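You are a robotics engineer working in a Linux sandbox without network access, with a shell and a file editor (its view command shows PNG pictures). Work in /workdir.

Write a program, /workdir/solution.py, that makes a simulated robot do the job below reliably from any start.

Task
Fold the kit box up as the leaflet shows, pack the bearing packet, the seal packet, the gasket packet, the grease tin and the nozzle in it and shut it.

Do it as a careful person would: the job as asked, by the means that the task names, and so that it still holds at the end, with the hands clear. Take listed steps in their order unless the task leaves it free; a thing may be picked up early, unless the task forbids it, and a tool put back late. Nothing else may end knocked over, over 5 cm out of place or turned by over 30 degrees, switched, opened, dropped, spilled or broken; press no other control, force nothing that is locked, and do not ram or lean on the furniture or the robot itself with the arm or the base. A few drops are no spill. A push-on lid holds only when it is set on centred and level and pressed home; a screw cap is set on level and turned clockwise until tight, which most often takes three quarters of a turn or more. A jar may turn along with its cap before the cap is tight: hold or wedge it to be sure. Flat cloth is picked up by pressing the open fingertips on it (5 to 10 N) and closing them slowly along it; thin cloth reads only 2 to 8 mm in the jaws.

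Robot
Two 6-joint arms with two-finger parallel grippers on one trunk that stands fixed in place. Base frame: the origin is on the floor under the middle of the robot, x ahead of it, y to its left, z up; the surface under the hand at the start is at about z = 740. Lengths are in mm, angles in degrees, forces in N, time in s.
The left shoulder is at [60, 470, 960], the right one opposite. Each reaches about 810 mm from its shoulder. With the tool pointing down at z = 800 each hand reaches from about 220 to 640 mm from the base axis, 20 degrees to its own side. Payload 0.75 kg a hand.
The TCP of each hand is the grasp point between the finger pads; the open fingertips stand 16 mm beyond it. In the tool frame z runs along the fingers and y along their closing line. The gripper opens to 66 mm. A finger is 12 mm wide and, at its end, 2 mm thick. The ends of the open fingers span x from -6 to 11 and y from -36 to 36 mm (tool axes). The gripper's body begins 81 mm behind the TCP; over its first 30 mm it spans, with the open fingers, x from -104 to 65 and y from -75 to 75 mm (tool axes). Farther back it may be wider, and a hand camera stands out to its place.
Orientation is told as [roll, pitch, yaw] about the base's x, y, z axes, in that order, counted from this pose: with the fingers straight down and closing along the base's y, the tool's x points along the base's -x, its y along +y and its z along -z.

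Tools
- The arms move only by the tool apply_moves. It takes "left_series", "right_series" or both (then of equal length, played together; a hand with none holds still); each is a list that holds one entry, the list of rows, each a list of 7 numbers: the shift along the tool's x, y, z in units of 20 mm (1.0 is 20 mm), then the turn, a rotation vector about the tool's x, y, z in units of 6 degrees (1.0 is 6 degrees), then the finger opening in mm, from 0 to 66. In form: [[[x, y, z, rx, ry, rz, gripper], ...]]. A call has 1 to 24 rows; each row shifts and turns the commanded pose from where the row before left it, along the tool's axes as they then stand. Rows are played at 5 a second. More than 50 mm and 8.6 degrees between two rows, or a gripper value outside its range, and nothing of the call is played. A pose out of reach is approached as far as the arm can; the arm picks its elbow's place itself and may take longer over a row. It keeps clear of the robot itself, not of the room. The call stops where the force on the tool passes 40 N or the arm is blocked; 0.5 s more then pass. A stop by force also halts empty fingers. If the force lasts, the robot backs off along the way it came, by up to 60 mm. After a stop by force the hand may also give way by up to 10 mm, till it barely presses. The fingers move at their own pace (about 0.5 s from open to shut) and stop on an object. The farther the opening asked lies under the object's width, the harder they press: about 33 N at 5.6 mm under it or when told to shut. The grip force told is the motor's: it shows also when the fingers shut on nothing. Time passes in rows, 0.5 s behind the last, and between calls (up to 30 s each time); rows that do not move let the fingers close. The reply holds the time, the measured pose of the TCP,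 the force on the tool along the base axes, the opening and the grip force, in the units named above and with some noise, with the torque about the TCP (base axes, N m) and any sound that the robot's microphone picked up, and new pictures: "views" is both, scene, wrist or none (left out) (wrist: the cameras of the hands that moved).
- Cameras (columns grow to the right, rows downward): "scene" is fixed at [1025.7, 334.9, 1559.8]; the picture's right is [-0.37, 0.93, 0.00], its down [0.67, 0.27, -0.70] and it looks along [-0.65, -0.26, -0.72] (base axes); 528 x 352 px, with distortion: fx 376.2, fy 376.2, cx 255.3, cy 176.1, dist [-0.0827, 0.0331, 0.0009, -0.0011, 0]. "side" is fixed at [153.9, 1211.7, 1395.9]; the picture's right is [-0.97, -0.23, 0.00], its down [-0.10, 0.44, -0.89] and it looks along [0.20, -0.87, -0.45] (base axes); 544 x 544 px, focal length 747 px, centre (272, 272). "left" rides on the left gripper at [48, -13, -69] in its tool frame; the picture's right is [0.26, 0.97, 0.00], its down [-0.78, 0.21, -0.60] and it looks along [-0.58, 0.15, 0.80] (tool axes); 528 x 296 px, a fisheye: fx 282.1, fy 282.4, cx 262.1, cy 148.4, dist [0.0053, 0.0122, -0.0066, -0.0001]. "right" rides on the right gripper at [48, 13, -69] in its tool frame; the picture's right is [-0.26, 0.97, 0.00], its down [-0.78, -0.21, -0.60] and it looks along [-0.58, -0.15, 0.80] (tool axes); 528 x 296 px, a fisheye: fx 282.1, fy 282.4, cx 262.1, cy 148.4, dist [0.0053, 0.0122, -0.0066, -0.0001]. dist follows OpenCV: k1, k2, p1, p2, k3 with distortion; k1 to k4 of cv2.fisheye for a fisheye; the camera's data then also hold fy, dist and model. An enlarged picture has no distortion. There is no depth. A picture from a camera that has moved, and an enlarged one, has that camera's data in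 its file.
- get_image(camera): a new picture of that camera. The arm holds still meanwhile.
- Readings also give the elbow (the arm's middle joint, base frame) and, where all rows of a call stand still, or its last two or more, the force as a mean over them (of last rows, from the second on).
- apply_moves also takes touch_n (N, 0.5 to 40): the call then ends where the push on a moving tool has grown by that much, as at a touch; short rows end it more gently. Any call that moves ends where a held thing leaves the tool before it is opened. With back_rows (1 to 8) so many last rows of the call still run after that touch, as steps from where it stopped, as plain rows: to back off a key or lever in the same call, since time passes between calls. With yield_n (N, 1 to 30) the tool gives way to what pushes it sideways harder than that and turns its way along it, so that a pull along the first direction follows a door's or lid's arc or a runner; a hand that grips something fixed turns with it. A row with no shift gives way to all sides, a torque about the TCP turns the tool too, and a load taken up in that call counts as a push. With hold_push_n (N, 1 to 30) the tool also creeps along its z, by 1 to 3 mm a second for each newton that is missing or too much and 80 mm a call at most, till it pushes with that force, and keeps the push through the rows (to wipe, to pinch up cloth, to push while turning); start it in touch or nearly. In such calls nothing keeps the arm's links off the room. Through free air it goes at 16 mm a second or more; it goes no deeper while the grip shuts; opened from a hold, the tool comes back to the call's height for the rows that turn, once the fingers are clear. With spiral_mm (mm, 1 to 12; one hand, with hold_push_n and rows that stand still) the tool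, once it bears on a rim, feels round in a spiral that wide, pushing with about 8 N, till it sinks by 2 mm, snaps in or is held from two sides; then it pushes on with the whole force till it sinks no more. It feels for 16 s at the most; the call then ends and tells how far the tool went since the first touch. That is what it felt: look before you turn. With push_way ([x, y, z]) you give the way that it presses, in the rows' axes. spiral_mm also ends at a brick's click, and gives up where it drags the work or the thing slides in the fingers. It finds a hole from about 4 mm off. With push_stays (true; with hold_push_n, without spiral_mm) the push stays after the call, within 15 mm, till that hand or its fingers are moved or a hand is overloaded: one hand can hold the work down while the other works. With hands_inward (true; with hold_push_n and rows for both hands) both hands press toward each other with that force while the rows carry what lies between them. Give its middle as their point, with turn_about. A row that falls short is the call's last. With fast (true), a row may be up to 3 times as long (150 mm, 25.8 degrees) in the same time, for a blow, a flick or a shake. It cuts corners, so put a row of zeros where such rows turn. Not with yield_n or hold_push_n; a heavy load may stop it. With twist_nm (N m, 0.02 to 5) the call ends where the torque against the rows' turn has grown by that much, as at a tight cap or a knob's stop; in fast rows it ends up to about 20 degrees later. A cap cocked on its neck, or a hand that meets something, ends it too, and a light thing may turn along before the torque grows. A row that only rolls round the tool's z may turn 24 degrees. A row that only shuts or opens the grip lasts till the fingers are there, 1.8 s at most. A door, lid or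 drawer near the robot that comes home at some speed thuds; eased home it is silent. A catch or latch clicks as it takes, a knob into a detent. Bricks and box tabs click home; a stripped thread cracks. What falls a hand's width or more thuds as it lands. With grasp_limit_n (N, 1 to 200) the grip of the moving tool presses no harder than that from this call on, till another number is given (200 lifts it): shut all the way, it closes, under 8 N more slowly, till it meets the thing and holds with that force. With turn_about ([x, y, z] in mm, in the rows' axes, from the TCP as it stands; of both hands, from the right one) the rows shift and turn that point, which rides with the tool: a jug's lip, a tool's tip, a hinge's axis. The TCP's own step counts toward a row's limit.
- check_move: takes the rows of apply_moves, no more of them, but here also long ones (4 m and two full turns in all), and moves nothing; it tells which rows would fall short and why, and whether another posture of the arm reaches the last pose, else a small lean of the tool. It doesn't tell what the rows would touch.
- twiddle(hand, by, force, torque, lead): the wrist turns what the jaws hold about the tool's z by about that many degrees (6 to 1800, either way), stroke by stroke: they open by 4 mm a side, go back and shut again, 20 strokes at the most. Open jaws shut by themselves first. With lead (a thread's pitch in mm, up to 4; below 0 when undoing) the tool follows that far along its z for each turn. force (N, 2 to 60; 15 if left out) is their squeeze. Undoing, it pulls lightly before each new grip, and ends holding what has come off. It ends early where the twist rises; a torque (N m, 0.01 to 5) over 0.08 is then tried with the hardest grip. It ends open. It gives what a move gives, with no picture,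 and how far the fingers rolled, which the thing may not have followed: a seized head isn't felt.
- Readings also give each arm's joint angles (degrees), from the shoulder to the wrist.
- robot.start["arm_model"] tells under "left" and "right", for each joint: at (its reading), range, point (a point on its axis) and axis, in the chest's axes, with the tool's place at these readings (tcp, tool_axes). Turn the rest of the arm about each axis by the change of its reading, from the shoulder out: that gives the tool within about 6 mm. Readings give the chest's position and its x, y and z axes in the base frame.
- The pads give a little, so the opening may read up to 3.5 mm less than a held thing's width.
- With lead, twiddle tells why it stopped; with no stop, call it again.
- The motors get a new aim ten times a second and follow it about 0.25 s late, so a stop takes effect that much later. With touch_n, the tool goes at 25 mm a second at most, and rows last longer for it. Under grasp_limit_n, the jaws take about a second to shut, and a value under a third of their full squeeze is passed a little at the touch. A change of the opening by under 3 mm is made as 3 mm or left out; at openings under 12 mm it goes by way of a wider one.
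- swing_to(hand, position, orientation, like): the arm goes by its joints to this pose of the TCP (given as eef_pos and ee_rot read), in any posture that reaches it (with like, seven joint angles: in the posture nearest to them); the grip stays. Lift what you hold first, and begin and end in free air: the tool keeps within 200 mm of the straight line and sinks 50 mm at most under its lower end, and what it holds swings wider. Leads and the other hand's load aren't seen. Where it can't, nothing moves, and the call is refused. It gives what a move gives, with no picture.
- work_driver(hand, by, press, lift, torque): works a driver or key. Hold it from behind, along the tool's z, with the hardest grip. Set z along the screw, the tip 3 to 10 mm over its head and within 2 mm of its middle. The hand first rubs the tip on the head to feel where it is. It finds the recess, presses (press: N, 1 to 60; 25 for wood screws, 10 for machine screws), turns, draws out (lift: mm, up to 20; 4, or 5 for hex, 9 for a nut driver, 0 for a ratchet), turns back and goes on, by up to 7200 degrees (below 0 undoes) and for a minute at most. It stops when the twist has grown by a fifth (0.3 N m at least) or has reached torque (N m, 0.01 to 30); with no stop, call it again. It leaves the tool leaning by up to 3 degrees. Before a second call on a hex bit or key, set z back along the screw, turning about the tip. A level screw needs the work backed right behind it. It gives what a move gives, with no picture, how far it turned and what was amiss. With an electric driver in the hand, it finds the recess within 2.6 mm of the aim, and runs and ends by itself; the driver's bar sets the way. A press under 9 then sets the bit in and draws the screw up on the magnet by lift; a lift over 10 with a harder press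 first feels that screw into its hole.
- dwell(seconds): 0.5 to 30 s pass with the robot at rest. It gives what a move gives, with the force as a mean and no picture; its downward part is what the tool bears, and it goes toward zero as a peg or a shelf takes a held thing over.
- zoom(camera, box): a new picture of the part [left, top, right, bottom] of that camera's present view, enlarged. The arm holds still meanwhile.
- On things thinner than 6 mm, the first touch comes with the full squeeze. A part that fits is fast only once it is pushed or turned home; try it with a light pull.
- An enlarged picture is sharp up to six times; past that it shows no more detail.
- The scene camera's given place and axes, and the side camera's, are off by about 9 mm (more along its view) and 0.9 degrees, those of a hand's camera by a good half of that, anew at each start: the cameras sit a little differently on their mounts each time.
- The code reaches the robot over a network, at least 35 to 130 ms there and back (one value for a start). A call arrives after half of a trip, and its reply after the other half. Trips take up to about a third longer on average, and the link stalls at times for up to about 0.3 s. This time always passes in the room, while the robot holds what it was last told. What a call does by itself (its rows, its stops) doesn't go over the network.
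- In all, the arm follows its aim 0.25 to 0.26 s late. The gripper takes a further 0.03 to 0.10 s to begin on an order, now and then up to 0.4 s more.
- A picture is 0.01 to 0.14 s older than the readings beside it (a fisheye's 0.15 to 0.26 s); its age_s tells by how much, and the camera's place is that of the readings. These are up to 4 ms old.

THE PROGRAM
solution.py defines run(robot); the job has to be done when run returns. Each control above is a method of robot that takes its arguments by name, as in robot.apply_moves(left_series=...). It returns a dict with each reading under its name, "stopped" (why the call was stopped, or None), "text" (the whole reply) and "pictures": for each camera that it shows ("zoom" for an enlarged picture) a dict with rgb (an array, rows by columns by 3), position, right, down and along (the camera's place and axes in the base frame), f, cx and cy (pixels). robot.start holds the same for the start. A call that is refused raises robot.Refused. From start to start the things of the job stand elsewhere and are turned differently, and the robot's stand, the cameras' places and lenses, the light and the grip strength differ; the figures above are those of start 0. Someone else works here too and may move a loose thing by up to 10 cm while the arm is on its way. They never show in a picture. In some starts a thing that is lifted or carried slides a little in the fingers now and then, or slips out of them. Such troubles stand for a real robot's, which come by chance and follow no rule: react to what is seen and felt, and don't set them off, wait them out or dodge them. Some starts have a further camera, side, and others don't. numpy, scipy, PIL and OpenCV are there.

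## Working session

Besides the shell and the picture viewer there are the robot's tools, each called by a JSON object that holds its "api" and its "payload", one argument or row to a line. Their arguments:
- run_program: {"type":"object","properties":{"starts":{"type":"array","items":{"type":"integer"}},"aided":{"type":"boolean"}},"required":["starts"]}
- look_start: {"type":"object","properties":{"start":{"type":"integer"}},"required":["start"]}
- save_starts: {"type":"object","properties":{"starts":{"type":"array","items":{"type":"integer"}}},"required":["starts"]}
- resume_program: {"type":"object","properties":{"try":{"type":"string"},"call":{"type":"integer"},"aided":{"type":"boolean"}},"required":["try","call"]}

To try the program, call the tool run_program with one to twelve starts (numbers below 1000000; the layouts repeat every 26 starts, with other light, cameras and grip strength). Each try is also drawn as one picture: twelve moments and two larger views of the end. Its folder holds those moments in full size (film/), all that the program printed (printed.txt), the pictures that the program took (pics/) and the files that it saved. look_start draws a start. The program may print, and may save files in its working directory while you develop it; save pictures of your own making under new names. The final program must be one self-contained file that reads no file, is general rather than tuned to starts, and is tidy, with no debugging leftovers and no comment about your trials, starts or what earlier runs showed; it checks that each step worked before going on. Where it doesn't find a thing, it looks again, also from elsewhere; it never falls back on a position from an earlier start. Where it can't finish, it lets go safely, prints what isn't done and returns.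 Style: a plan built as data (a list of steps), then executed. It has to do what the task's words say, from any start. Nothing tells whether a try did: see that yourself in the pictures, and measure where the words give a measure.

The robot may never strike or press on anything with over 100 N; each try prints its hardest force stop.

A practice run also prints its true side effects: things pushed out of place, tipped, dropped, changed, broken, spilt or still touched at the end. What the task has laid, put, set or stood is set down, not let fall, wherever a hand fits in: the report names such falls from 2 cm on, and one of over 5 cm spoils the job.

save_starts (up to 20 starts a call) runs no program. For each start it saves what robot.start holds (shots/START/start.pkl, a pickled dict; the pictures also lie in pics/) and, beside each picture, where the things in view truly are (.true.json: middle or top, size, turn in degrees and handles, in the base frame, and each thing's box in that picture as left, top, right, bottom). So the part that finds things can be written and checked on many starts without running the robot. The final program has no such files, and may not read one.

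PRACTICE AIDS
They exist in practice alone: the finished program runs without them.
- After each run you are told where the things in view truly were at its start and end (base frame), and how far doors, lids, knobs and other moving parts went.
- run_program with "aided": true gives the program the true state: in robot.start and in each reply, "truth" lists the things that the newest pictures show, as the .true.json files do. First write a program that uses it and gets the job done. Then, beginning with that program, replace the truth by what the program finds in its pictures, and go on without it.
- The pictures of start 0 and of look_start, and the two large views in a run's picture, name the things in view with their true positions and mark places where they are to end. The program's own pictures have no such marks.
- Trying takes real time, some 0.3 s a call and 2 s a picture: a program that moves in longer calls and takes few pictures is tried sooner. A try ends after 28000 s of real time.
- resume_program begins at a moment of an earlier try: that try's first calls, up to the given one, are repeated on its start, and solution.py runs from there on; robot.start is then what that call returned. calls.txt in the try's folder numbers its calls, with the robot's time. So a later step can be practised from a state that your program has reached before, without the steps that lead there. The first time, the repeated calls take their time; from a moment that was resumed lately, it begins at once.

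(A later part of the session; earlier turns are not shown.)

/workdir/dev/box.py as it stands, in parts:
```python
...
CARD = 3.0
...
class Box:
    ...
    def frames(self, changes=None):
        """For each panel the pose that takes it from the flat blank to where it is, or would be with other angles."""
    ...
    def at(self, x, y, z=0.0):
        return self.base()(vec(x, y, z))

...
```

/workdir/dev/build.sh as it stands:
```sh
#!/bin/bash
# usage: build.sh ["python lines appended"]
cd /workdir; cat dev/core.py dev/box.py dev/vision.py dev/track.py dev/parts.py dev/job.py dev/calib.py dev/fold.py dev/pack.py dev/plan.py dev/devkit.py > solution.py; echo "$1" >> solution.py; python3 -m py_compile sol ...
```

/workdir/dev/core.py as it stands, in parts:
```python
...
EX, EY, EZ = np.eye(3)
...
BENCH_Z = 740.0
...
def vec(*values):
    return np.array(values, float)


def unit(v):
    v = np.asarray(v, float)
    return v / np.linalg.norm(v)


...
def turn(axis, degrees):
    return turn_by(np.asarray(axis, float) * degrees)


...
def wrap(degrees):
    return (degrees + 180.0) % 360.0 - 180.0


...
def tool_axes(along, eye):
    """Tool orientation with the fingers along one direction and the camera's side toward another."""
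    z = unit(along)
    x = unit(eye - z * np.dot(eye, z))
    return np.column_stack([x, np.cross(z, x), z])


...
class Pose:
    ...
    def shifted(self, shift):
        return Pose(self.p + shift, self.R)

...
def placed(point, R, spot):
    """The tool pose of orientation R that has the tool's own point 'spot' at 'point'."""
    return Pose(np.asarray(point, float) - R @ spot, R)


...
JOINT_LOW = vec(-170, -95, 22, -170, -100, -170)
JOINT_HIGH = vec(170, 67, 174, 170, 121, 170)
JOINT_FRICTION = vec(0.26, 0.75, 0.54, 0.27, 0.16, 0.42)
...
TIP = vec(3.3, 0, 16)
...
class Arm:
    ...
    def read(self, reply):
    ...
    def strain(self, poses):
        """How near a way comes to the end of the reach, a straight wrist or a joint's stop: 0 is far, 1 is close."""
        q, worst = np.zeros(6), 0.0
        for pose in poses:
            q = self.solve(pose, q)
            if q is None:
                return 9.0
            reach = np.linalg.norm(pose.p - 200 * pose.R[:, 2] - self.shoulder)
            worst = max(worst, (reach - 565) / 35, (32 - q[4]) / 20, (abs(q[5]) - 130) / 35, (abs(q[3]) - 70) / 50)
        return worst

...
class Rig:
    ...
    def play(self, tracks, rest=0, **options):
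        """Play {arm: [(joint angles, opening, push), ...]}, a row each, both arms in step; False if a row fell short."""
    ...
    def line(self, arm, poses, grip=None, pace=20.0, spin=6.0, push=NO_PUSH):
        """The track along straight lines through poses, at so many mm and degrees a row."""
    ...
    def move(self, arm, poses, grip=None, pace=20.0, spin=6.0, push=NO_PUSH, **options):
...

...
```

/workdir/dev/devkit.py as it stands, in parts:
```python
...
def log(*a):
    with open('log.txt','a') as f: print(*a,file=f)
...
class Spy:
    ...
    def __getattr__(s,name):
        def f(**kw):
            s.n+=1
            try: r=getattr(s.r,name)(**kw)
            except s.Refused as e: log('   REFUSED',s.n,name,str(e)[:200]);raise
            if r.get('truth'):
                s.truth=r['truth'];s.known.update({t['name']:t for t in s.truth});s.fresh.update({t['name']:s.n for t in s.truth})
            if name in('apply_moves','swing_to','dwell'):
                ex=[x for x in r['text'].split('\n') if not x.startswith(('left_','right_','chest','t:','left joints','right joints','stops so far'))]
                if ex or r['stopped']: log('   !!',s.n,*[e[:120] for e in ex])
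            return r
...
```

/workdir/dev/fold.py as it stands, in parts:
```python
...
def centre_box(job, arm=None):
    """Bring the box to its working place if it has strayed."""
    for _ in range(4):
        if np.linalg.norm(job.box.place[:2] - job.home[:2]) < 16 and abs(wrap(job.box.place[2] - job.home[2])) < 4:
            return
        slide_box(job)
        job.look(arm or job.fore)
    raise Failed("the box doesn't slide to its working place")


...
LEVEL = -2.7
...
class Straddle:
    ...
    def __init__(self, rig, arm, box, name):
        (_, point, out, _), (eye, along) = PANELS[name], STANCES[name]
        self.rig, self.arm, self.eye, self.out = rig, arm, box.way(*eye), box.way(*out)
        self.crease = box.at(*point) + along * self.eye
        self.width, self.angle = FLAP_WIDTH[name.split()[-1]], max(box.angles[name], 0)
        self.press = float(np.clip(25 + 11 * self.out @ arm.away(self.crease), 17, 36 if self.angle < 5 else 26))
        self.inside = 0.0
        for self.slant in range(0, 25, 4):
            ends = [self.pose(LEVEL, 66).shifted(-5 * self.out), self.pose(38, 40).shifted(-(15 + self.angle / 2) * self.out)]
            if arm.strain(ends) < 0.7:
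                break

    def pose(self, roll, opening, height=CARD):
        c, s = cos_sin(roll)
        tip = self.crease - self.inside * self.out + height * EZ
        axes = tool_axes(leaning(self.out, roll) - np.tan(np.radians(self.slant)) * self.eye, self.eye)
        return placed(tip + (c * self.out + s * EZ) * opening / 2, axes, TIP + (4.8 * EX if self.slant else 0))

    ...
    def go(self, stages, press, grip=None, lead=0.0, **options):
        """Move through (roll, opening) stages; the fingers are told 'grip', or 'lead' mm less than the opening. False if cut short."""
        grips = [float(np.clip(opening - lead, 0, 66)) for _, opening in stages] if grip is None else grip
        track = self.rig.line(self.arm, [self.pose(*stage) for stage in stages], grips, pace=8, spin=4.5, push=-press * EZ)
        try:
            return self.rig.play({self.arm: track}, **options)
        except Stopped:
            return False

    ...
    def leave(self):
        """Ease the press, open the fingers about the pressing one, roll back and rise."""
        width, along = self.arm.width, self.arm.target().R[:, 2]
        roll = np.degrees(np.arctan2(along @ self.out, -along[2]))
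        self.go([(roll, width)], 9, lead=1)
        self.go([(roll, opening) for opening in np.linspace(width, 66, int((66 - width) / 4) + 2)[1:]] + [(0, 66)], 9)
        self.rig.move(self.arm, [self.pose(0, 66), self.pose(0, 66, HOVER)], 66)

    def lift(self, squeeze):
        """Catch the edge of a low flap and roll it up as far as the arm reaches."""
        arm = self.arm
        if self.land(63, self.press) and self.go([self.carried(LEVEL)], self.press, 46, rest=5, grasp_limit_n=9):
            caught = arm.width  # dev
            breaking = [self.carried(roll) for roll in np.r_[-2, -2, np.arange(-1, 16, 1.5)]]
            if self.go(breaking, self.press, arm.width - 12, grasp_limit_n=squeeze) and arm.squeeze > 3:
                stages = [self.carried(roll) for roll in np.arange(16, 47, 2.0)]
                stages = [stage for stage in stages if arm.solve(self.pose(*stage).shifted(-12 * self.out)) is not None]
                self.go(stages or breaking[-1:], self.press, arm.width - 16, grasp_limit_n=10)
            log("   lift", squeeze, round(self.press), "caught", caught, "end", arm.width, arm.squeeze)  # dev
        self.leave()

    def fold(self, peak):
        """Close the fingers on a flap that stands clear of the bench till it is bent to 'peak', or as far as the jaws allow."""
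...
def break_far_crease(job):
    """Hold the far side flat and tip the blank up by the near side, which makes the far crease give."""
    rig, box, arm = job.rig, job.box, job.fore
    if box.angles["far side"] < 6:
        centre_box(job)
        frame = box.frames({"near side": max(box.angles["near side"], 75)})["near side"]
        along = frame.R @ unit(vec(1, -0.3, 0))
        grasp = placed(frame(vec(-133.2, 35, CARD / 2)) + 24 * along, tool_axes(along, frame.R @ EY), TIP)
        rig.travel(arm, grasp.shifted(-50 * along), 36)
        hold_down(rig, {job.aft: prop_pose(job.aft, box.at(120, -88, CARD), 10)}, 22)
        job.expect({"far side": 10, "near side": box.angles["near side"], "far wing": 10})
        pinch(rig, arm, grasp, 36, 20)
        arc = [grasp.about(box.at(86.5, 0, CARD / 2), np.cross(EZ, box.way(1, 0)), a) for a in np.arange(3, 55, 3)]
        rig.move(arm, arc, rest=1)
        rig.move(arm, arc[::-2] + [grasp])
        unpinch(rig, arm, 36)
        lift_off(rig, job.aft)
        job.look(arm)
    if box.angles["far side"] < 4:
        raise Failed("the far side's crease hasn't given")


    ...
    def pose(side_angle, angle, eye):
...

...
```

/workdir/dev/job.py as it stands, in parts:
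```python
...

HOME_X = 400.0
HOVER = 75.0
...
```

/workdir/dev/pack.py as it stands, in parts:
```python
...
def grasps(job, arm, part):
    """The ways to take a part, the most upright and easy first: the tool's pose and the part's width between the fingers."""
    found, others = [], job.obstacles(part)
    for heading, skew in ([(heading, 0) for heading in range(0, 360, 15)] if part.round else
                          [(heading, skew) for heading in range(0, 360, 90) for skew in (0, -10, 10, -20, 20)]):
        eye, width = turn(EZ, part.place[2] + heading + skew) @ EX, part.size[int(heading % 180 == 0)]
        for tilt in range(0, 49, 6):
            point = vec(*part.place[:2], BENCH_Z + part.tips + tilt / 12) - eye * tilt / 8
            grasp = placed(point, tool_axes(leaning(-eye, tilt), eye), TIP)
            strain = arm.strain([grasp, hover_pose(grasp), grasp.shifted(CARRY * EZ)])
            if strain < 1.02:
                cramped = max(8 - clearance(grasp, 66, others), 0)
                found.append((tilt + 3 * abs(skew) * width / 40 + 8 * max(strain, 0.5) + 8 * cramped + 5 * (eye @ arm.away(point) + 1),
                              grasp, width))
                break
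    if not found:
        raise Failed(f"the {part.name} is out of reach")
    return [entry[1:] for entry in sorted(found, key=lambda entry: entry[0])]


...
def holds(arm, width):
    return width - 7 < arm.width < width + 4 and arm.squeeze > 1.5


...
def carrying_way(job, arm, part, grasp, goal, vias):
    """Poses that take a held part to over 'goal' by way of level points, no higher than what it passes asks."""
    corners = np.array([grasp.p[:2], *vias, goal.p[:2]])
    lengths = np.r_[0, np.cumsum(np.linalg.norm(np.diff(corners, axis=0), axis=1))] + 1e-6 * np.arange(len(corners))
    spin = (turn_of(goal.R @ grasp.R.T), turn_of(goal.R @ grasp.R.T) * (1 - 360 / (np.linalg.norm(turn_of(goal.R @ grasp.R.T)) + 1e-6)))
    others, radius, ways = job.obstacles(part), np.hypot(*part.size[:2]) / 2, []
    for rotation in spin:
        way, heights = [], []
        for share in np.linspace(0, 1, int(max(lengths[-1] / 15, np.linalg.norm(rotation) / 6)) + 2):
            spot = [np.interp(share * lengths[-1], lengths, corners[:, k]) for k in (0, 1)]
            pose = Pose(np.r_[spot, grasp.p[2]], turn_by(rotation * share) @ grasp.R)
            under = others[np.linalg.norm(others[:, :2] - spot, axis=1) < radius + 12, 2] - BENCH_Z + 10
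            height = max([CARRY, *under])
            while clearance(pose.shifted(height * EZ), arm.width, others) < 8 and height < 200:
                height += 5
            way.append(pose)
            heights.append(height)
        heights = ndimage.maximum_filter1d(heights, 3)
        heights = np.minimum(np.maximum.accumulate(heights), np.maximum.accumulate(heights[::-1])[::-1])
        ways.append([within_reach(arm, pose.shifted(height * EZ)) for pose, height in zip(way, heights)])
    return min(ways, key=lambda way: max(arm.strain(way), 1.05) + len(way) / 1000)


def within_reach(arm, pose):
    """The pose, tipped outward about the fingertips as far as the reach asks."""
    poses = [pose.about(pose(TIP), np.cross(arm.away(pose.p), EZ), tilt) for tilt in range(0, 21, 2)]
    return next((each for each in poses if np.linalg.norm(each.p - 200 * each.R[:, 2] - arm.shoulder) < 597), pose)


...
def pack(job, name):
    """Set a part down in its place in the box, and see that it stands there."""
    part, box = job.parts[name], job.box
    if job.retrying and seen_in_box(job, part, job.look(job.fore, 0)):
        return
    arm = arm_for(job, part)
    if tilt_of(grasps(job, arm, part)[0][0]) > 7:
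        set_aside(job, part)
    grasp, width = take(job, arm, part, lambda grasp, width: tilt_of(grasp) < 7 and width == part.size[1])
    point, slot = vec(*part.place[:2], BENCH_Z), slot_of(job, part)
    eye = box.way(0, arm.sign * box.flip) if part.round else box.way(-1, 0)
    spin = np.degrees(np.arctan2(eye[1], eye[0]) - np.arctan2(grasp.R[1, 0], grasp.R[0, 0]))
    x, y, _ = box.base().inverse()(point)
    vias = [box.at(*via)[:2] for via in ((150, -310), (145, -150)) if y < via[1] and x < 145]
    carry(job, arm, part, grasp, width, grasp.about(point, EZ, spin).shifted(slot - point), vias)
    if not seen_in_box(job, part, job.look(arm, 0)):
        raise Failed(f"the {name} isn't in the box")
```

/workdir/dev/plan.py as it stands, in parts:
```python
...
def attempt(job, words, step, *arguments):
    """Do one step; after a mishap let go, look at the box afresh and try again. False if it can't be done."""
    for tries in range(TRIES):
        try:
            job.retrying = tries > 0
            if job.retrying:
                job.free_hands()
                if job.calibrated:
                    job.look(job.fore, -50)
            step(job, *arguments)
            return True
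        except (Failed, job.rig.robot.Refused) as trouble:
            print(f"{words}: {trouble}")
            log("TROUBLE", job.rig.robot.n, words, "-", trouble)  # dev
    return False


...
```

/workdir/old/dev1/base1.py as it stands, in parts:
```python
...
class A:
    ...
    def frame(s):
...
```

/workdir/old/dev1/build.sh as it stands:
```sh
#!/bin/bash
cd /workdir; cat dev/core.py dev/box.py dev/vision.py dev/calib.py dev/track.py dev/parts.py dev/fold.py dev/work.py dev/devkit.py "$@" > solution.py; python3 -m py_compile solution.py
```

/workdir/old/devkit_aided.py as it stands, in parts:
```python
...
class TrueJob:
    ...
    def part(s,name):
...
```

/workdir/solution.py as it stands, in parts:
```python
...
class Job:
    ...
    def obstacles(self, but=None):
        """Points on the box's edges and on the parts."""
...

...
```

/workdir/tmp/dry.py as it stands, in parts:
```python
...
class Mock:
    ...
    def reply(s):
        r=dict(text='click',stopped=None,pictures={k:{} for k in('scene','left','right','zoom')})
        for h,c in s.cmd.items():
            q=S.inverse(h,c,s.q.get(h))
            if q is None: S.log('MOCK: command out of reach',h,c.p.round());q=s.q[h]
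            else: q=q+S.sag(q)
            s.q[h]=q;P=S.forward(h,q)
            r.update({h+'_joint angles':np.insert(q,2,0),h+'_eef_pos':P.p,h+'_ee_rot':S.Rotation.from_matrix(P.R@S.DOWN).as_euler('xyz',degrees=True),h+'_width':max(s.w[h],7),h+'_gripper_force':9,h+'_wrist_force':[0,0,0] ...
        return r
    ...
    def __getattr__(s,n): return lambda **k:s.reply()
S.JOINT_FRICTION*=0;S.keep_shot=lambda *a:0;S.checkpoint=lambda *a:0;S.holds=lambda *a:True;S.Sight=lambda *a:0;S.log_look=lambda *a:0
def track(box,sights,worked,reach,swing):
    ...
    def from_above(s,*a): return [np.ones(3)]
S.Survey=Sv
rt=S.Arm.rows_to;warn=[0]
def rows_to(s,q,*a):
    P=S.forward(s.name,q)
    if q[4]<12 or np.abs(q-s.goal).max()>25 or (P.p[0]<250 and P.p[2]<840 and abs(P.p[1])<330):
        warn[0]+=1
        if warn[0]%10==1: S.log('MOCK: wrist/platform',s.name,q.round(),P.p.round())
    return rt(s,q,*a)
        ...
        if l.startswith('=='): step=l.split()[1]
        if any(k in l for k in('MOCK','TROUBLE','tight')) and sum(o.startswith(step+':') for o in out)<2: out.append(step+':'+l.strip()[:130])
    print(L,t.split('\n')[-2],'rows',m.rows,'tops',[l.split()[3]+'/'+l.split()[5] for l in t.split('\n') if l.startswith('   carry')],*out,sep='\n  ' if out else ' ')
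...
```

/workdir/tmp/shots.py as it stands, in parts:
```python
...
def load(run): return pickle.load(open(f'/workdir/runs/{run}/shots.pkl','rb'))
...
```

```bash
cd /workdir; sed -i 's|            log("TROUBLE", job.rig.robot.n, words, "-", trouble)  # dev|            log("TROUBLE", job.rig.robot.n, words, "-", str(trouble)[:150], [f"{f.name}:{f.lineno}" for f in traceback.extract_tb(trouble.__traceback__)[2:-1]])  # dev|' dev/plan.py; sed -i "s/l.strip()\[:130\]/l.strip()[:230]/; s/,\*out,sep='\\\\n  ' if out else ' ')/,*['\\\\n   '+o for o in out])/; s/^S.JOINT_FRICTION/S.print=lambda *a:0;S.JOINT_FRICTION/" tmp/dry.py; dev/build.sh; python3 tmp/dry.py 0; tail -8 /tmp/dry/log0.txt
```

```text
   !! 82 click
   lift 11 19 caught 46.0 end 18.0 9
TROUBLE 82 fold the near side up - the left hand can't reach [333.  46. 761.]
   !! 83 click
   !! 84 click
   !! 85 click
   !! 86 click
END @86 1s cpu 1Traceback (most recent call last):
  File "/workdir/solution.py", line 2014, in run
    try: real_run(spy)
         ~~~~~~~~^^^^^
  File "/workdir/solution.py", line 1928, in run
    if skip_step(job, number): continue  # dev
       ~~~~~~~~~^^^^^^^^^^^^^
  File "/workdir/solution.py", line 2010, in skip_step
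    log(f'== {number} @{spy.n} {time.time()-T0:.0f}s',PLAN[number][0]);HOOKS.get(number,lambda job:0)(job)
    ~~~^^^^^^^^^^^^^^^^^^^^^^^^^^^^^^^^^^^^^^^^^^^^^^^^^^^^^^^^^^^^^^^
  File "/workdir/solution.py", line 1941, in log
    with open('log.txt','a') as f: print(*a,file=f)
                                   ~~~~~^^^^^^^^^^^
TypeError: <lambda>() got an unexpected keyword argument 'file'

During handling of the above exception, another exception occurred:

Traceback (most recent call last):
  File "/workdir/tmp/dry.py", line 57, in <module>
    m=Mock();t0=time.time();S.run(m);t=open('log.txt').read();i=t.find('Traceback');os.replace('log.txt',f'log{L}.txt')
                            ~~~~~^^^
  File "/workdir/solution.py", line 2015, in run
    except Exception: log(traceback.format_exc());print('EXCEPTION')
                      ~~~^^^^^^^^^^^^^^^^^^^^^^^^
  File "/workdir/solution.py", line 1941, in log
    with open('log.txt','a') as f: print(*a,file=f)
                                   ~~~~~^^^^^^^^^^^
TypeError: <lambda>() got an unexpected keyword argument 'file'
```

```bash
cd /workdir; python3 - <<'EOF'
p='/workdir/dev/fold.py';s=open(p).read()
s=s.replace('''        track = self.rig.line(self.arm, [self.pose(*stage) for stage in stages], grips, pace=8, spin=4.5, push=-press * EZ)
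        try:
            return self.rig.play({self.arm: track}, **options)
        except Stopped:
            return False''','''        try:
            return self.rig.move(self.arm, [self.pose(*stage) for stage in stages], grips, 8, 4.5, -press * EZ, **options)
        except Failed:
            return False''')
s=s.replace('''        self.go([(roll, width)], 9, lead=1)
''','''        self.inside -= (self.arm.pose().p - self.pose(roll, width).p) @ self.out
        self.go([(roll, width)], 9, lead=1)
''')
open(p,'w').write(s)
EOF
sed -i "s/S.print=lambda \*a:0;/S.print=lambda *a,**k:print(*a,**k) if k else 0;/; s/text='click'/text=''/; s/^S.Survey=Sv/S.Survey=Sv;ph=S.press_tabs_home\ndef pth(job): ph(job);job.rig.heard='click'\nS.press_tabs_home=pth/" tmp/dry.py; dev/build.sh; python3 tmp/dry.py 0 15
```

```text
0 END @132 1s cpu 2 rows 1096 tops ['38/0'] 
   6:TROUBLE 126 crease the far side - the left hand can't reach [398.  28. 900.] ['move:331']
15 END @198 3s cpu 4 rows 1467 tops ['38/0', '38/0', '38/0', '38/0', '38/0'] 
   6:TROUBLE 192 crease the far side - the right hand can't reach [400. -25. 895.] ['move:331']
```

```bash
cd /workdir; python3 - <<'EOF'
p='/workdir/dev/fold.py';s=open(p).read()
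s=s.replace('''        frame = box.frames({"near side": max(box.angles["near side"], 75)})["near side"]
        along = frame.R @ unit(vec(1, -0.3, 0))
        grasp = placed(frame(vec(-133.2, 35, CARD / 2)) + 24 * along, tool_axes(along, frame.R @ EY), TIP)''','''        frame = box.frames({"near side": 75})["near side"]
        along = frame.R @ unit(vec(1, -0.45, 0))
        grasp = placed(frame(vec(-133.2, 40, CARD / 2)) + 26 * along, tool_axes(along, frame.R @ EY), TIP)''')
s=s.replace('''np.arange(3, 55, 3)]
''','''np.arange(3, 55, 3)]
        arc = [pose for pose in arc if arm.strain([pose]) < 1.05]
        log("   arc", 3 * len(arc))  # dev
''')
open(p,'w').write(s)
EOF
dev/build.sh; python3 tmp/dry.py 0 15; grep arc /tmp/dry/log0.txt /tmp/dry/log15.txt
```

```text
0 END @669 7s cpu 7 rows 5952 tops ['38/0', '59/0', '59/0', '59/0', '122/0', '106/0'] 
   7:MOCK: wrist/platform left [ 47.  44.  88. -16.  11. -36.] [475.  40. 773.] 
   7:MOCK: wrist/platform left [ 48.  44.  89. -20.  10. -31.] [464.  37. 771.] 
   23:MOCK: wrist/platform left [62. 29. 93. 14. 57. 42.] [242.  44. 838.]
15 END @716 15s cpu 15 rows 6353 tops ['38/0', '38/0', '38/0', '38/0', '38/0', '123/0', '112/0', '103/6'] 
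   7:MOCK: wrist/platform right [ 47.  44.  89. -22.  10. -29.] [473. -45. 771.] 
   7:MOCK: wrist/platform right [ 49.  43.  93. -60.   7.  10.] [461. -48. 765.] 
   20:TROUBLE 712 pack the gasket packet - the left hand can't reach [465.   8. 763.] ['carry:1784', 'move:331']
/tmp/dry/log0.txt:   arc 54
/tmp/dry/log15.txt:   arc 51
```

```bash
cd /workdir; sed -n 1784p solution.py; python3 - <<'EOF'
p='/workdir/dev/pack.py';s=open(p).read()
s=s.replace("(145, -150))","(150, -110))")
s=s.replace("radius, ways = job.obstacles(part), np.hypot(*part.size[:2]) / 2, []","radius, ways = job.obstacles(part), np.linalg.norm(part.shape[:, :2], axis=1).max(), []")
open(p,'w').write(s)
EOF
tail -12 /tmp/dry/log15.txt | cut -c1-200
```

```text
    rig.move(arm, goal, pace=4, rest=1)
   !! 709 
   took gasket packet 52.0 7 9 tilt 0
   carry 34 top 103 tilt 6
   !! 710 
   !! 711 
   !! 712 
TROUBLE 712 pack the gasket packet - the left hand can't reach [465.   8. 763.] ['carry:1784', 'move:331']
   !! 713 
   !! 714 
   !! 715 
   !! 716 
END @716 15s cpu 15
```

```bash
cd /workdir; python3 - <<'EOF'
p='/workdir/dev/pack.py';s=open(p).read()
s=s.replace("if np.linalg.norm(each.p - 200 * each.R[:, 2] - arm.shoulder) < 597), pose)","if arm.strain([each]) < 0.9), pose)")
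open(p,'w').write(s)
p='/workdir/dev/core.py';s=open(p).read()
s=s.replace("worst = max(worst, (reach - 565) / 35, (32 - q[4]) / 20,","worst = max(worst, (reach - 565) / 35, (q[1] - 62) / 4, (32 - q[4]) / 20,")
open(p,'w').write(s)
EOF
sed -i "s/if ex or r\['stopped'\]: log/if any(ex) or r['stopped']: log/" dev/devkit.py
sed -i "s/if q\[4\]<12 or/if q[4]<6 or/; s/P.p\[0\]<250/P.p[0]<235/" tmp/dry.py
dev/build.sh; (python3 tmp/dry.py 0 1 2 3 4 5 6 7 8 9 10 11 12 > tmp/o1 &  sleep 1; sed 's#/tmp/dry#/tmp/dry2#g' tmp/dry.py > tmp/dry2.py; python3 tmp/dry2.py 13 14 15 16 17 18 19 20 21 22 23 24 25 > tmp/o2; wait); cat tmp/o1 tmp/o2 | sed "s/'//g; s/38\/0, //g"
```

```text
0 END @670 8s cpu 8 rows 5949 tops [59/0, 59/0, 59/0, 73/0, 78/0] 
   7:MOCK: wrist/platform left [ 49.  42.  93. -55.   8.   4.] [457.  41. 774.]
1 END @760 16s cpu 17 rows 6761 tops [38/12, 59/0, 59/0, 59/4, 38/12, 170/0, 153/0]
2 END @717 24s cpu 25 rows 6445 tops [38/12, 59/0, 59/0, 59/4, 170/0, 78/0]
3 END @690 32s cpu 33 rows 6101 tops [59/0, 59/0, 59/4, 73/0, 78/0] 
   7:MOCK: wrist/platform left [ 49.  43.  93. -86.   8.  33.] [465.  39. 776.]
4 END @707 40s cpu 41 rows 6316 tops [59/0, 59/0, 59/0, 170/0, 78/0] 
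   7:MOCK: wrist/platform left [ 50.  44.  93. -60.   7.   9.] [454.  41. 765.]
5 END @719 48s cpu 48 rows 6383 tops [38/6, 59/0, 38/42, 59/0, 59/4, 73/0, 153/0]
6 END @742 57s cpu 57 rows 6684 tops [59/0, 59/0, 59/0, 73/0, 78/0] 
   7:MOCK: wrist/platform left [ 51.  43.  94. -64.   9.  16.] [447.  36. 765.]
7 END @729 65s cpu 65 rows 6495 tops [59/0, 38/24, 59/0, 59/0, 170/0, 78/0]
8 END @769 74s cpu 74 rows 7002 tops [59/0, 59/0, 59/8, 73/0, 78/0] 
   7:MOCK: wrist/platform left [ 50.  45.  91. -57.   9.   8.] [457.  34. 765.]
9 END @632 82s cpu 81 rows 5724 tops [59/0, 59/0, 59/0, 170/0, 78/2]
10 END @708 90s cpu 89 rows 6334 tops [59/0, 59/0, 59/2, 170/0, 78/0] 
   7:MOCK: wrist/platform left [ 49.  42.  92. -14.   9. -37.] [451.  38. 773.]
11 END @771 99s cpu 98 rows 6853 tops [59/0, 59/0, 38/12, 59/2, 73/0, 78/0]
12 END @667 106s cpu 106 rows 5965 tops [59/0, 59/0, 59/4, 73/0, 78/0] 
   7:MOCK: wrist/platform left [ 48.  42.  94. -56.   7.   4.] [462.  51. 774.]
13 END @755 9s cpu 9 rows 6741 tops [59/0, 59/0, 38/12, 59/0, 73/0, 78/0] 
   7:MOCK: wrist/platform left [ 48.  44.  90. -43.   8.  -9.] [473.  41. 774.]
14 END @706 17s cpu 17 rows 6306 tops [59/0, 59/0, 59/4, 73/0, 153/0]
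15 END @780 25s cpu 26 rows 6821 tops [85/0, 58/2, 73/8, 59/0, 59/0] 
   7:MOCK: wrist/platform right [ 48.  42.  92. -25.  10. -24.] [456. -45. 773.]
16 END @717 34s cpu 34 rows 6327 tops [59/0, 59/0, 38/12, 59/8, 73/0, 78/0]
17 END @649 41s cpu 41 rows 5956 tops [85/0, 38/30, 153/0] 
   7:MOCK: wrist/platform right [ 47.  44.  88. -12.  11. -39.] [472. -43. 773.] 
   20:TROUBLE 647 pack the gasket packet - the gasket packet is out of reach []
18 END @718 49s cpu 49 rows 6498 tops [59/0, 59/0, 59/0, 170/0, 78/0]
19 END @748 58s cpu 58 rows 6716 tops [59/0, 59/0, 59/4, 73/0, 153/0] 
   7:MOCK: wrist/platform left [ 47.  44.  89. -21.  11. -28.] [471.  44. 773.]
20 END @756 66s cpu 66 rows 6914 tops [59/0, 59/0, 59/8, 170/0, 78/0] 
   16:MOCK: wrist/platform right [ 28.  30. 123. 135.  12. 159.] [ 446. -230.  765.]
21 END @693 74s cpu 74 rows 6030 tops [59/0, 59/0, 59/0, 73/0, 78/0]
22 END @718 83s cpu 82 rows 6414 tops [59/0, 59/0, 59/2, 73/0, 78/2] 
   7:MOCK: wrist/platform left [ 46.  42.  92. -13.   9. -38.] [469.  58. 773.] 
   7:MOCK: wrist/platform left [ 49.  41.  97. -35.   6. -15.] [434.  51. 762.]
23 END @708 91s cpu 91 rows 6320 tops [59/0, 59/0, 59/6, 73/0, 153/0] 
   7:MOCK: wrist/platform left [ 47.  41.  94. -11.   8. -41.] [457.  54. 773.] 
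   7:MOCK: wrist/platform left [ 49.  41.  98. -27.   5. -23.] [435.  56. 763.]
24 END @720 99s cpu 99 rows 6418 tops [59/0, 59/0, 59/10, 73/0, 78/0] 
   7:MOCK: wrist/platform left [ 48.  45.  86. -19.  13. -30.] [477.  35. 773.]
25 END @695 107s cpu 107 rows 6338 tops [59/0, 38/18, 59/0, 59/2, 73/0, 78/0]
```

```bash
cd /workdir; python3 -c "
import pickle
s=pickle.load(open('shots/17/start.pkl','rb'))
for h in ('left','right'): print([(round(j['at']),j['range']) for j in s['arm_model'][h]['joints']] if 'joints' in s['arm_model'][h] else s['arm_model'][h])
" | cut -c1-600; grep -h -A3 'gasket' runs/057_start17/log.txt | head; python3 - <<'EOF'
import json,glob,numpy as np
for L in range(26):
    T={}
    for f in glob.glob(f'/workdir/shots/{L}/pics/*.true.json'):
        for t in json.load(open(f))['things']: T[t['name']]=t
    o=[]
    for n,t in T.items():
        if n.split()[-1] in('packet','tin','nozzle'):
            c=np.array(t['centre'][:2]);d=c-(60,470*np.sign(c[1]));r=np.linalg.norm(d)
            if r>600: o.append((n[:4],t['centre'][:2],round(r),round((t['yaw']-np.degrees(np.arctan2(d[1],d[0]))+45)%90-45)))
    if o: print(L,o)
EOF
```

```text
{'at': [53.34, 23.83, 0.0, 63.64, 0.01, 93.9, 53.1], 'range': [[-175.0, 175.0], [-104.0, 70.0], [0.0, 0.0], [2.0, 178.0], [-175.0, 175.0], [-105.0, 126.0], [-175.0, 175.0]], 'point': [[60.0, 470.0, -48.0], [60.0, 470.0, 0.0], [60.0, 470.0, 0.0], [164.9, 329.1, 250.4], [284.2, 168.8, 259.2], [343.8, 88.7, 263.6], [342.3, 90.7, 158.9]], 'axis': [[0.0, 0.0, -1.0], [0.8022, 0.5971, 0.0], [0.0, 0.0, 0.0], [0.8022, 0.5971, 0.0], [-0.5965, 0.8014, -0.0442], [0.8022, 0.5971, -0.0002], [0.0145, -0.019, 0.9997]], 'slides': [False, False, False, False, False, False, False], 'tcp': [341.0, 92.5, 63.9], 't
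{'at': [50.88, 10.96, 0.0, 76.61, 0.04, 93.72, 50.54], 'range': [[-175.0, 175.0], [-104.0, 70.0], [0.0, 0.0], [2.0, 178.0], [-175.0, 175.0], [-105.0, 126.0], [-175.0, 175.0]], 'point': [[60.0, -470.0, -48.0], [60.0, -470.0, 0.0], [60.0, -470.0, 0.0], [132.9, -380.4, 283.2], [258.9, -225.4, 291.7], [322.0, -147.9, 295.9], [320.4, -149.6, 191.2]], 'axis': [[0.0, 0.0, 1.0], [-0.7758, 0.6309, 0.0], [0.0, 0.0, 0.0], [-0.7758, 0.6309, 0.0], [0.6304, 0.7751, 0.0424], [-0.7759, 0.6309, 0.0006], [-0.0146, -0.017, -0.9997]], 'slides': [False, False, False, False, False, False, False], 'tcp': [319.1, -15
45 pic gasket packet l box[476, -178, 741] y173 t0
48 pic survey r box[476, -178, 741] y173 t0
50 pic survey r box[476, -178, 741] y173 t0
52 pic survey r box[476, -178, 741] y173 t0
1 [('bear', [665.0, 352.0], 616, 31), ('grea', [656.0, -299.0], 620, -9)]
2 [('grea', [635.0, -231.0], 623, -2)]
5 [('seal', [708.0, 240.0], 688, -30)]
7 [('seal', [687.0, 334.0], 642, 35)]
11 [('gask', [666.0, 351.0], 618, 43)]
13 [('gask', [659.0, 321.0], 617, -5)]
16 [('gask', [637.0, 247.0], 619, 17)]
17 [('seal', [646.0, 195.0], 647, 41), ('gask', [737.0, 253.0], 711, -39)]
25 [('seal', [657.0, 276.0], 628, -24)]
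```

```bash
cd /workdir; python3 - <<'EOF'
p='/workdir/dev/core.py';s=open(p).read()
s=s.replace("(q[1] - 62) / 4,","(q[1] - 64.5) / 4,").replace("JOINT_HIGH = vec(170, 67,","JOINT_HIGH = vec(170, 70,")
open(p,'w').write(s)
p='/workdir/dev/fold.py';s=open(p).read()
a=s.index("        for self.slant in range(0, 25, 4):");b=s.index("    def pose(self, roll, opening, height=CARD)")
s=s[:a]+'''        self.slant = min(range(0, 25, 2), key=self.strain)

    def strain(self, slant):
        """How hard a whole stroke is for the arm if the hand also leans along the crease by 'slant'."""
        self.slant = slant
        return max(self.arm.strain([self.pose(LEVEL, 66).shifted(-5 * self.out),
                                    self.pose(38, 40).shifted(-(15 + self.angle / 2) * self.out)]), 0.7)

'''+s[b:]
open(p,'w').write(s)
p='/workdir/dev/pack.py';s=open(p).read()
s=s.replace("vias = [box.at(*via)[:2] for via in ((150, -310), (150, -110)) if y < via[1] and x < 145]","vias = [box.at(150, via)[:2] for via, needed in ((-360, y < -200 and x < 145), (-110, y < -130)) if needed]")
s=s.replace('''        eye, width = turn(EZ, part.place[2] + heading + skew) @ EX, part.size[int(heading % 180 == 0)]
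        for tilt in range(0, 49, 6):
            point = vec(*part.place[:2], BENCH_Z + part.tips + tilt / 12) - eye * tilt / 8''','''        eye, width = turn(EZ, part.place[2] + heading + skew) @ EX, part.size[int(heading % 180 == 0)] + abs(skew) / 6
        for tilt in range(0, 55, 6):
            point = vec(*part.place[:2], BENCH_Z + part.tips + tilt / 12) - eye * tilt / 12''')
s=s.replace("for skew in (0, -10, 10, -20, 20)]","for skew in (0, -12, 12, -24, 24)]")
s=s.replace("return width - 7 < arm.width < width + 4 and","return width - 9 < arm.width < width + 5 and")
open(p,'w').write(s)
EOF
dev/build.sh; (python3 tmp/dry.py 0 1 2 3 4 5 6 > tmp/o1 &  sleep 1; python3 tmp/dry2.py 14 17 19 20 22 23 24 > tmp/o2; wait); cat tmp/o1 tmp/o2 | sed "s/'//g; s/38\/0, //g"
```

```text
0 END @668 8s cpu 8 rows 5954 tops [59/0, 59/0, 59/0, 73/0, 78/0]
1 END @757 17s cpu 18 rows 6752 tops [38/12, 59/0, 59/0, 59/2, 38/12, 73/0, 78/0]
2 END @718 26s cpu 26 rows 6447 tops [38/12, 59/0, 59/0, 59/4, 73/0, 78/0]
3 END @194 28s cpu 28 rows 1638 tops [38/0] 
   7:MOCK: wrist/platform left [ 49.  45.  87. -39.  14. -13.] [473.  37. 774.] 
   7:TROUBLE 192 fold the far side up - the left hand cant reach [506.  37. 831.] [fold:1285, land:1255]
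4 END @705 36s cpu 37 rows 6317 tops [59/0, 59/0, 59/0, 73/0, 78/0]
5 END @718 45s cpu 46 rows 6372 tops [38/6, 59/0, 38/36, 59/0, 59/2, 73/0, 78/0]
6 END @742 54s cpu 54 rows 6694 tops [59/0, 59/0, 59/0, 73/0, 78/0]
14 END @705 8s cpu 9 rows 6300 tops [59/0, 59/0, 59/2, 73/0, 78/0]
17 END @738 18s cpu 18 rows 6586 tops [85/0, 38/24, 58/0, 38/54, 63/2, 59/0, 59/0] 
   7:MOCK: wrist/platform right [ 49.  45.  87. -41.  14. -11.] [475. -41. 774.]
19 END @747 27s cpu 27 rows 6713 tops [59/0, 59/0, 59/2, 73/0, 78/0]
20 END @754 36s cpu 36 rows 6894 tops [59/0, 59/0, 59/6, 73/0, 78/0] 
   16:MOCK: wrist/platform right [  34.   29.  121.   57.   -4. -118.] [ 441. -227.  762.]
22 END @715 45s cpu 45 rows 6421 tops [59/0, 59/0, 59/0, 73/0, 78/0]
23 END @707 53s cpu 53 rows 6322 tops [59/0, 59/0, 59/4, 73/0, 78/0] 
   16:MOCK: wrist/platform right [  35.   30.  121.   42.   -7. -104.] [ 448. -222.  763.] 
   16:MOCK: wrist/platform right [  36.   28.  124.   46.   -6. -106.] [ 424. -222.  760.]
24 END @718 62s cpu 62 rows 6426 tops [59/0, 59/0, 59/8, 73/0, 78/0]
```

```bash
cd /workdir; python3 - <<'EOF'
p='/workdir/dev/fold.py';s=open(p).read()
a=s.index("        return max(self.arm.strain([self.pose(LEVEL, 66)");b=s.index("    def pose(self, roll, opening, height=CARD)")
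s=s[:a]+'''        stroke = [self.pose(roll, 66 - 0.7 * roll).shifted(-(5 + roll * (10 + self.angle / 2) / 38) * self.out) for roll in (0, 14, 26, 38)]
        return max(self.arm.strain([self.pose(0, 66, HOVER).shifted(-5 * self.out)] + stroke), 0.7)

'''+s[b:]
s=s.replace("min(range(0, 25, 2), key=self.strain)","min([*range(0, 25, 2), -4, -8], key=self.strain)")
s=s.replace("TIP + (4.8 * EX if self.slant else 0))","TIP + 4.8 * np.sign(self.slant) * EX)")
s=s.replace('''        if np.linalg.norm(job.box.place[:2] - job.home[:2]) < 16 and abs(wrap(job.box.place[2] - job.home[2])) < 4:
            return''','''        stray = max(np.linalg.norm(job.box.place[:2] - job.home[:2]), 4 * abs(wrap(job.box.place[2] - job.home[2])))
        if stray < (8 if job.retrying and slides == 0 else 16):
            return''').replace('''    for _ in range(4):
        stray''','''    for slides in range(4):
        stray''')
s=s.replace('log("   lift", squeeze,','log("   lift", self.slant, squeeze,')
open(p,'w').write(s)
EOF
sed -i 's/HOME_X = 400.0/HOME_X = 395.0/' dev/job.py
dev/build.sh; (python3 tmp/dry.py 0 3 8 10 > tmp/o1 &  sleep 1; python3 tmp/dry2.py 17 20 23 22 > tmp/o2; wait); cat tmp/o1 tmp/o2 | sed "s/'//g; s/38\/0, //g"; grep -h lift /tmp/dry2/log20.txt | cut -c1-20 | tr '\n' ' '
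```

```text
0 END @668 8s cpu 9 rows 5959 tops [59/0, 59/0, 59/0, 73/0, 78/0]
3 END @690 16s cpu 16 rows 6124 tops [59/0, 59/0, 59/2, 73/0, 78/0]
8 END @768 23s cpu 24 rows 7024 tops [59/0, 59/0, 59/4, 73/0, 78/0]
10 END @708 31s cpu 31 rows 6334 tops [59/0, 59/0, 59/0, 73/0, 78/0]
17 END @739 9s cpu 9 rows 6599 tops [85/0, 38/24, 58/0, 38/54, 58/0, 59/0, 59/0]
20 END @755 19s cpu 17 rows 6924 tops [59/0, 59/0, 59/6, 73/0, 78/0]
23 END @708 27s cpu 25 rows 6350 tops [59/0, 59/0, 59/4, 73/0, 78/0]
22 END @715 35s cpu 32 rows 6427 tops [59/0, 59/0, 59/0, 73/0, 78/0]
   lift 0 11 20 caug    lift 0 12 19 caug    lift 16 12 26 cau    lift 14 12 26 cau    lift 0 11 17 caug    lift 0 12 17 caug    lift 0 11 20 caug    lift 0 12 19 caug    lift 0 11 18 caug    lift 0 12 18 caug    lift 0 12 26 caug    lift 0 12 26 caug 
```

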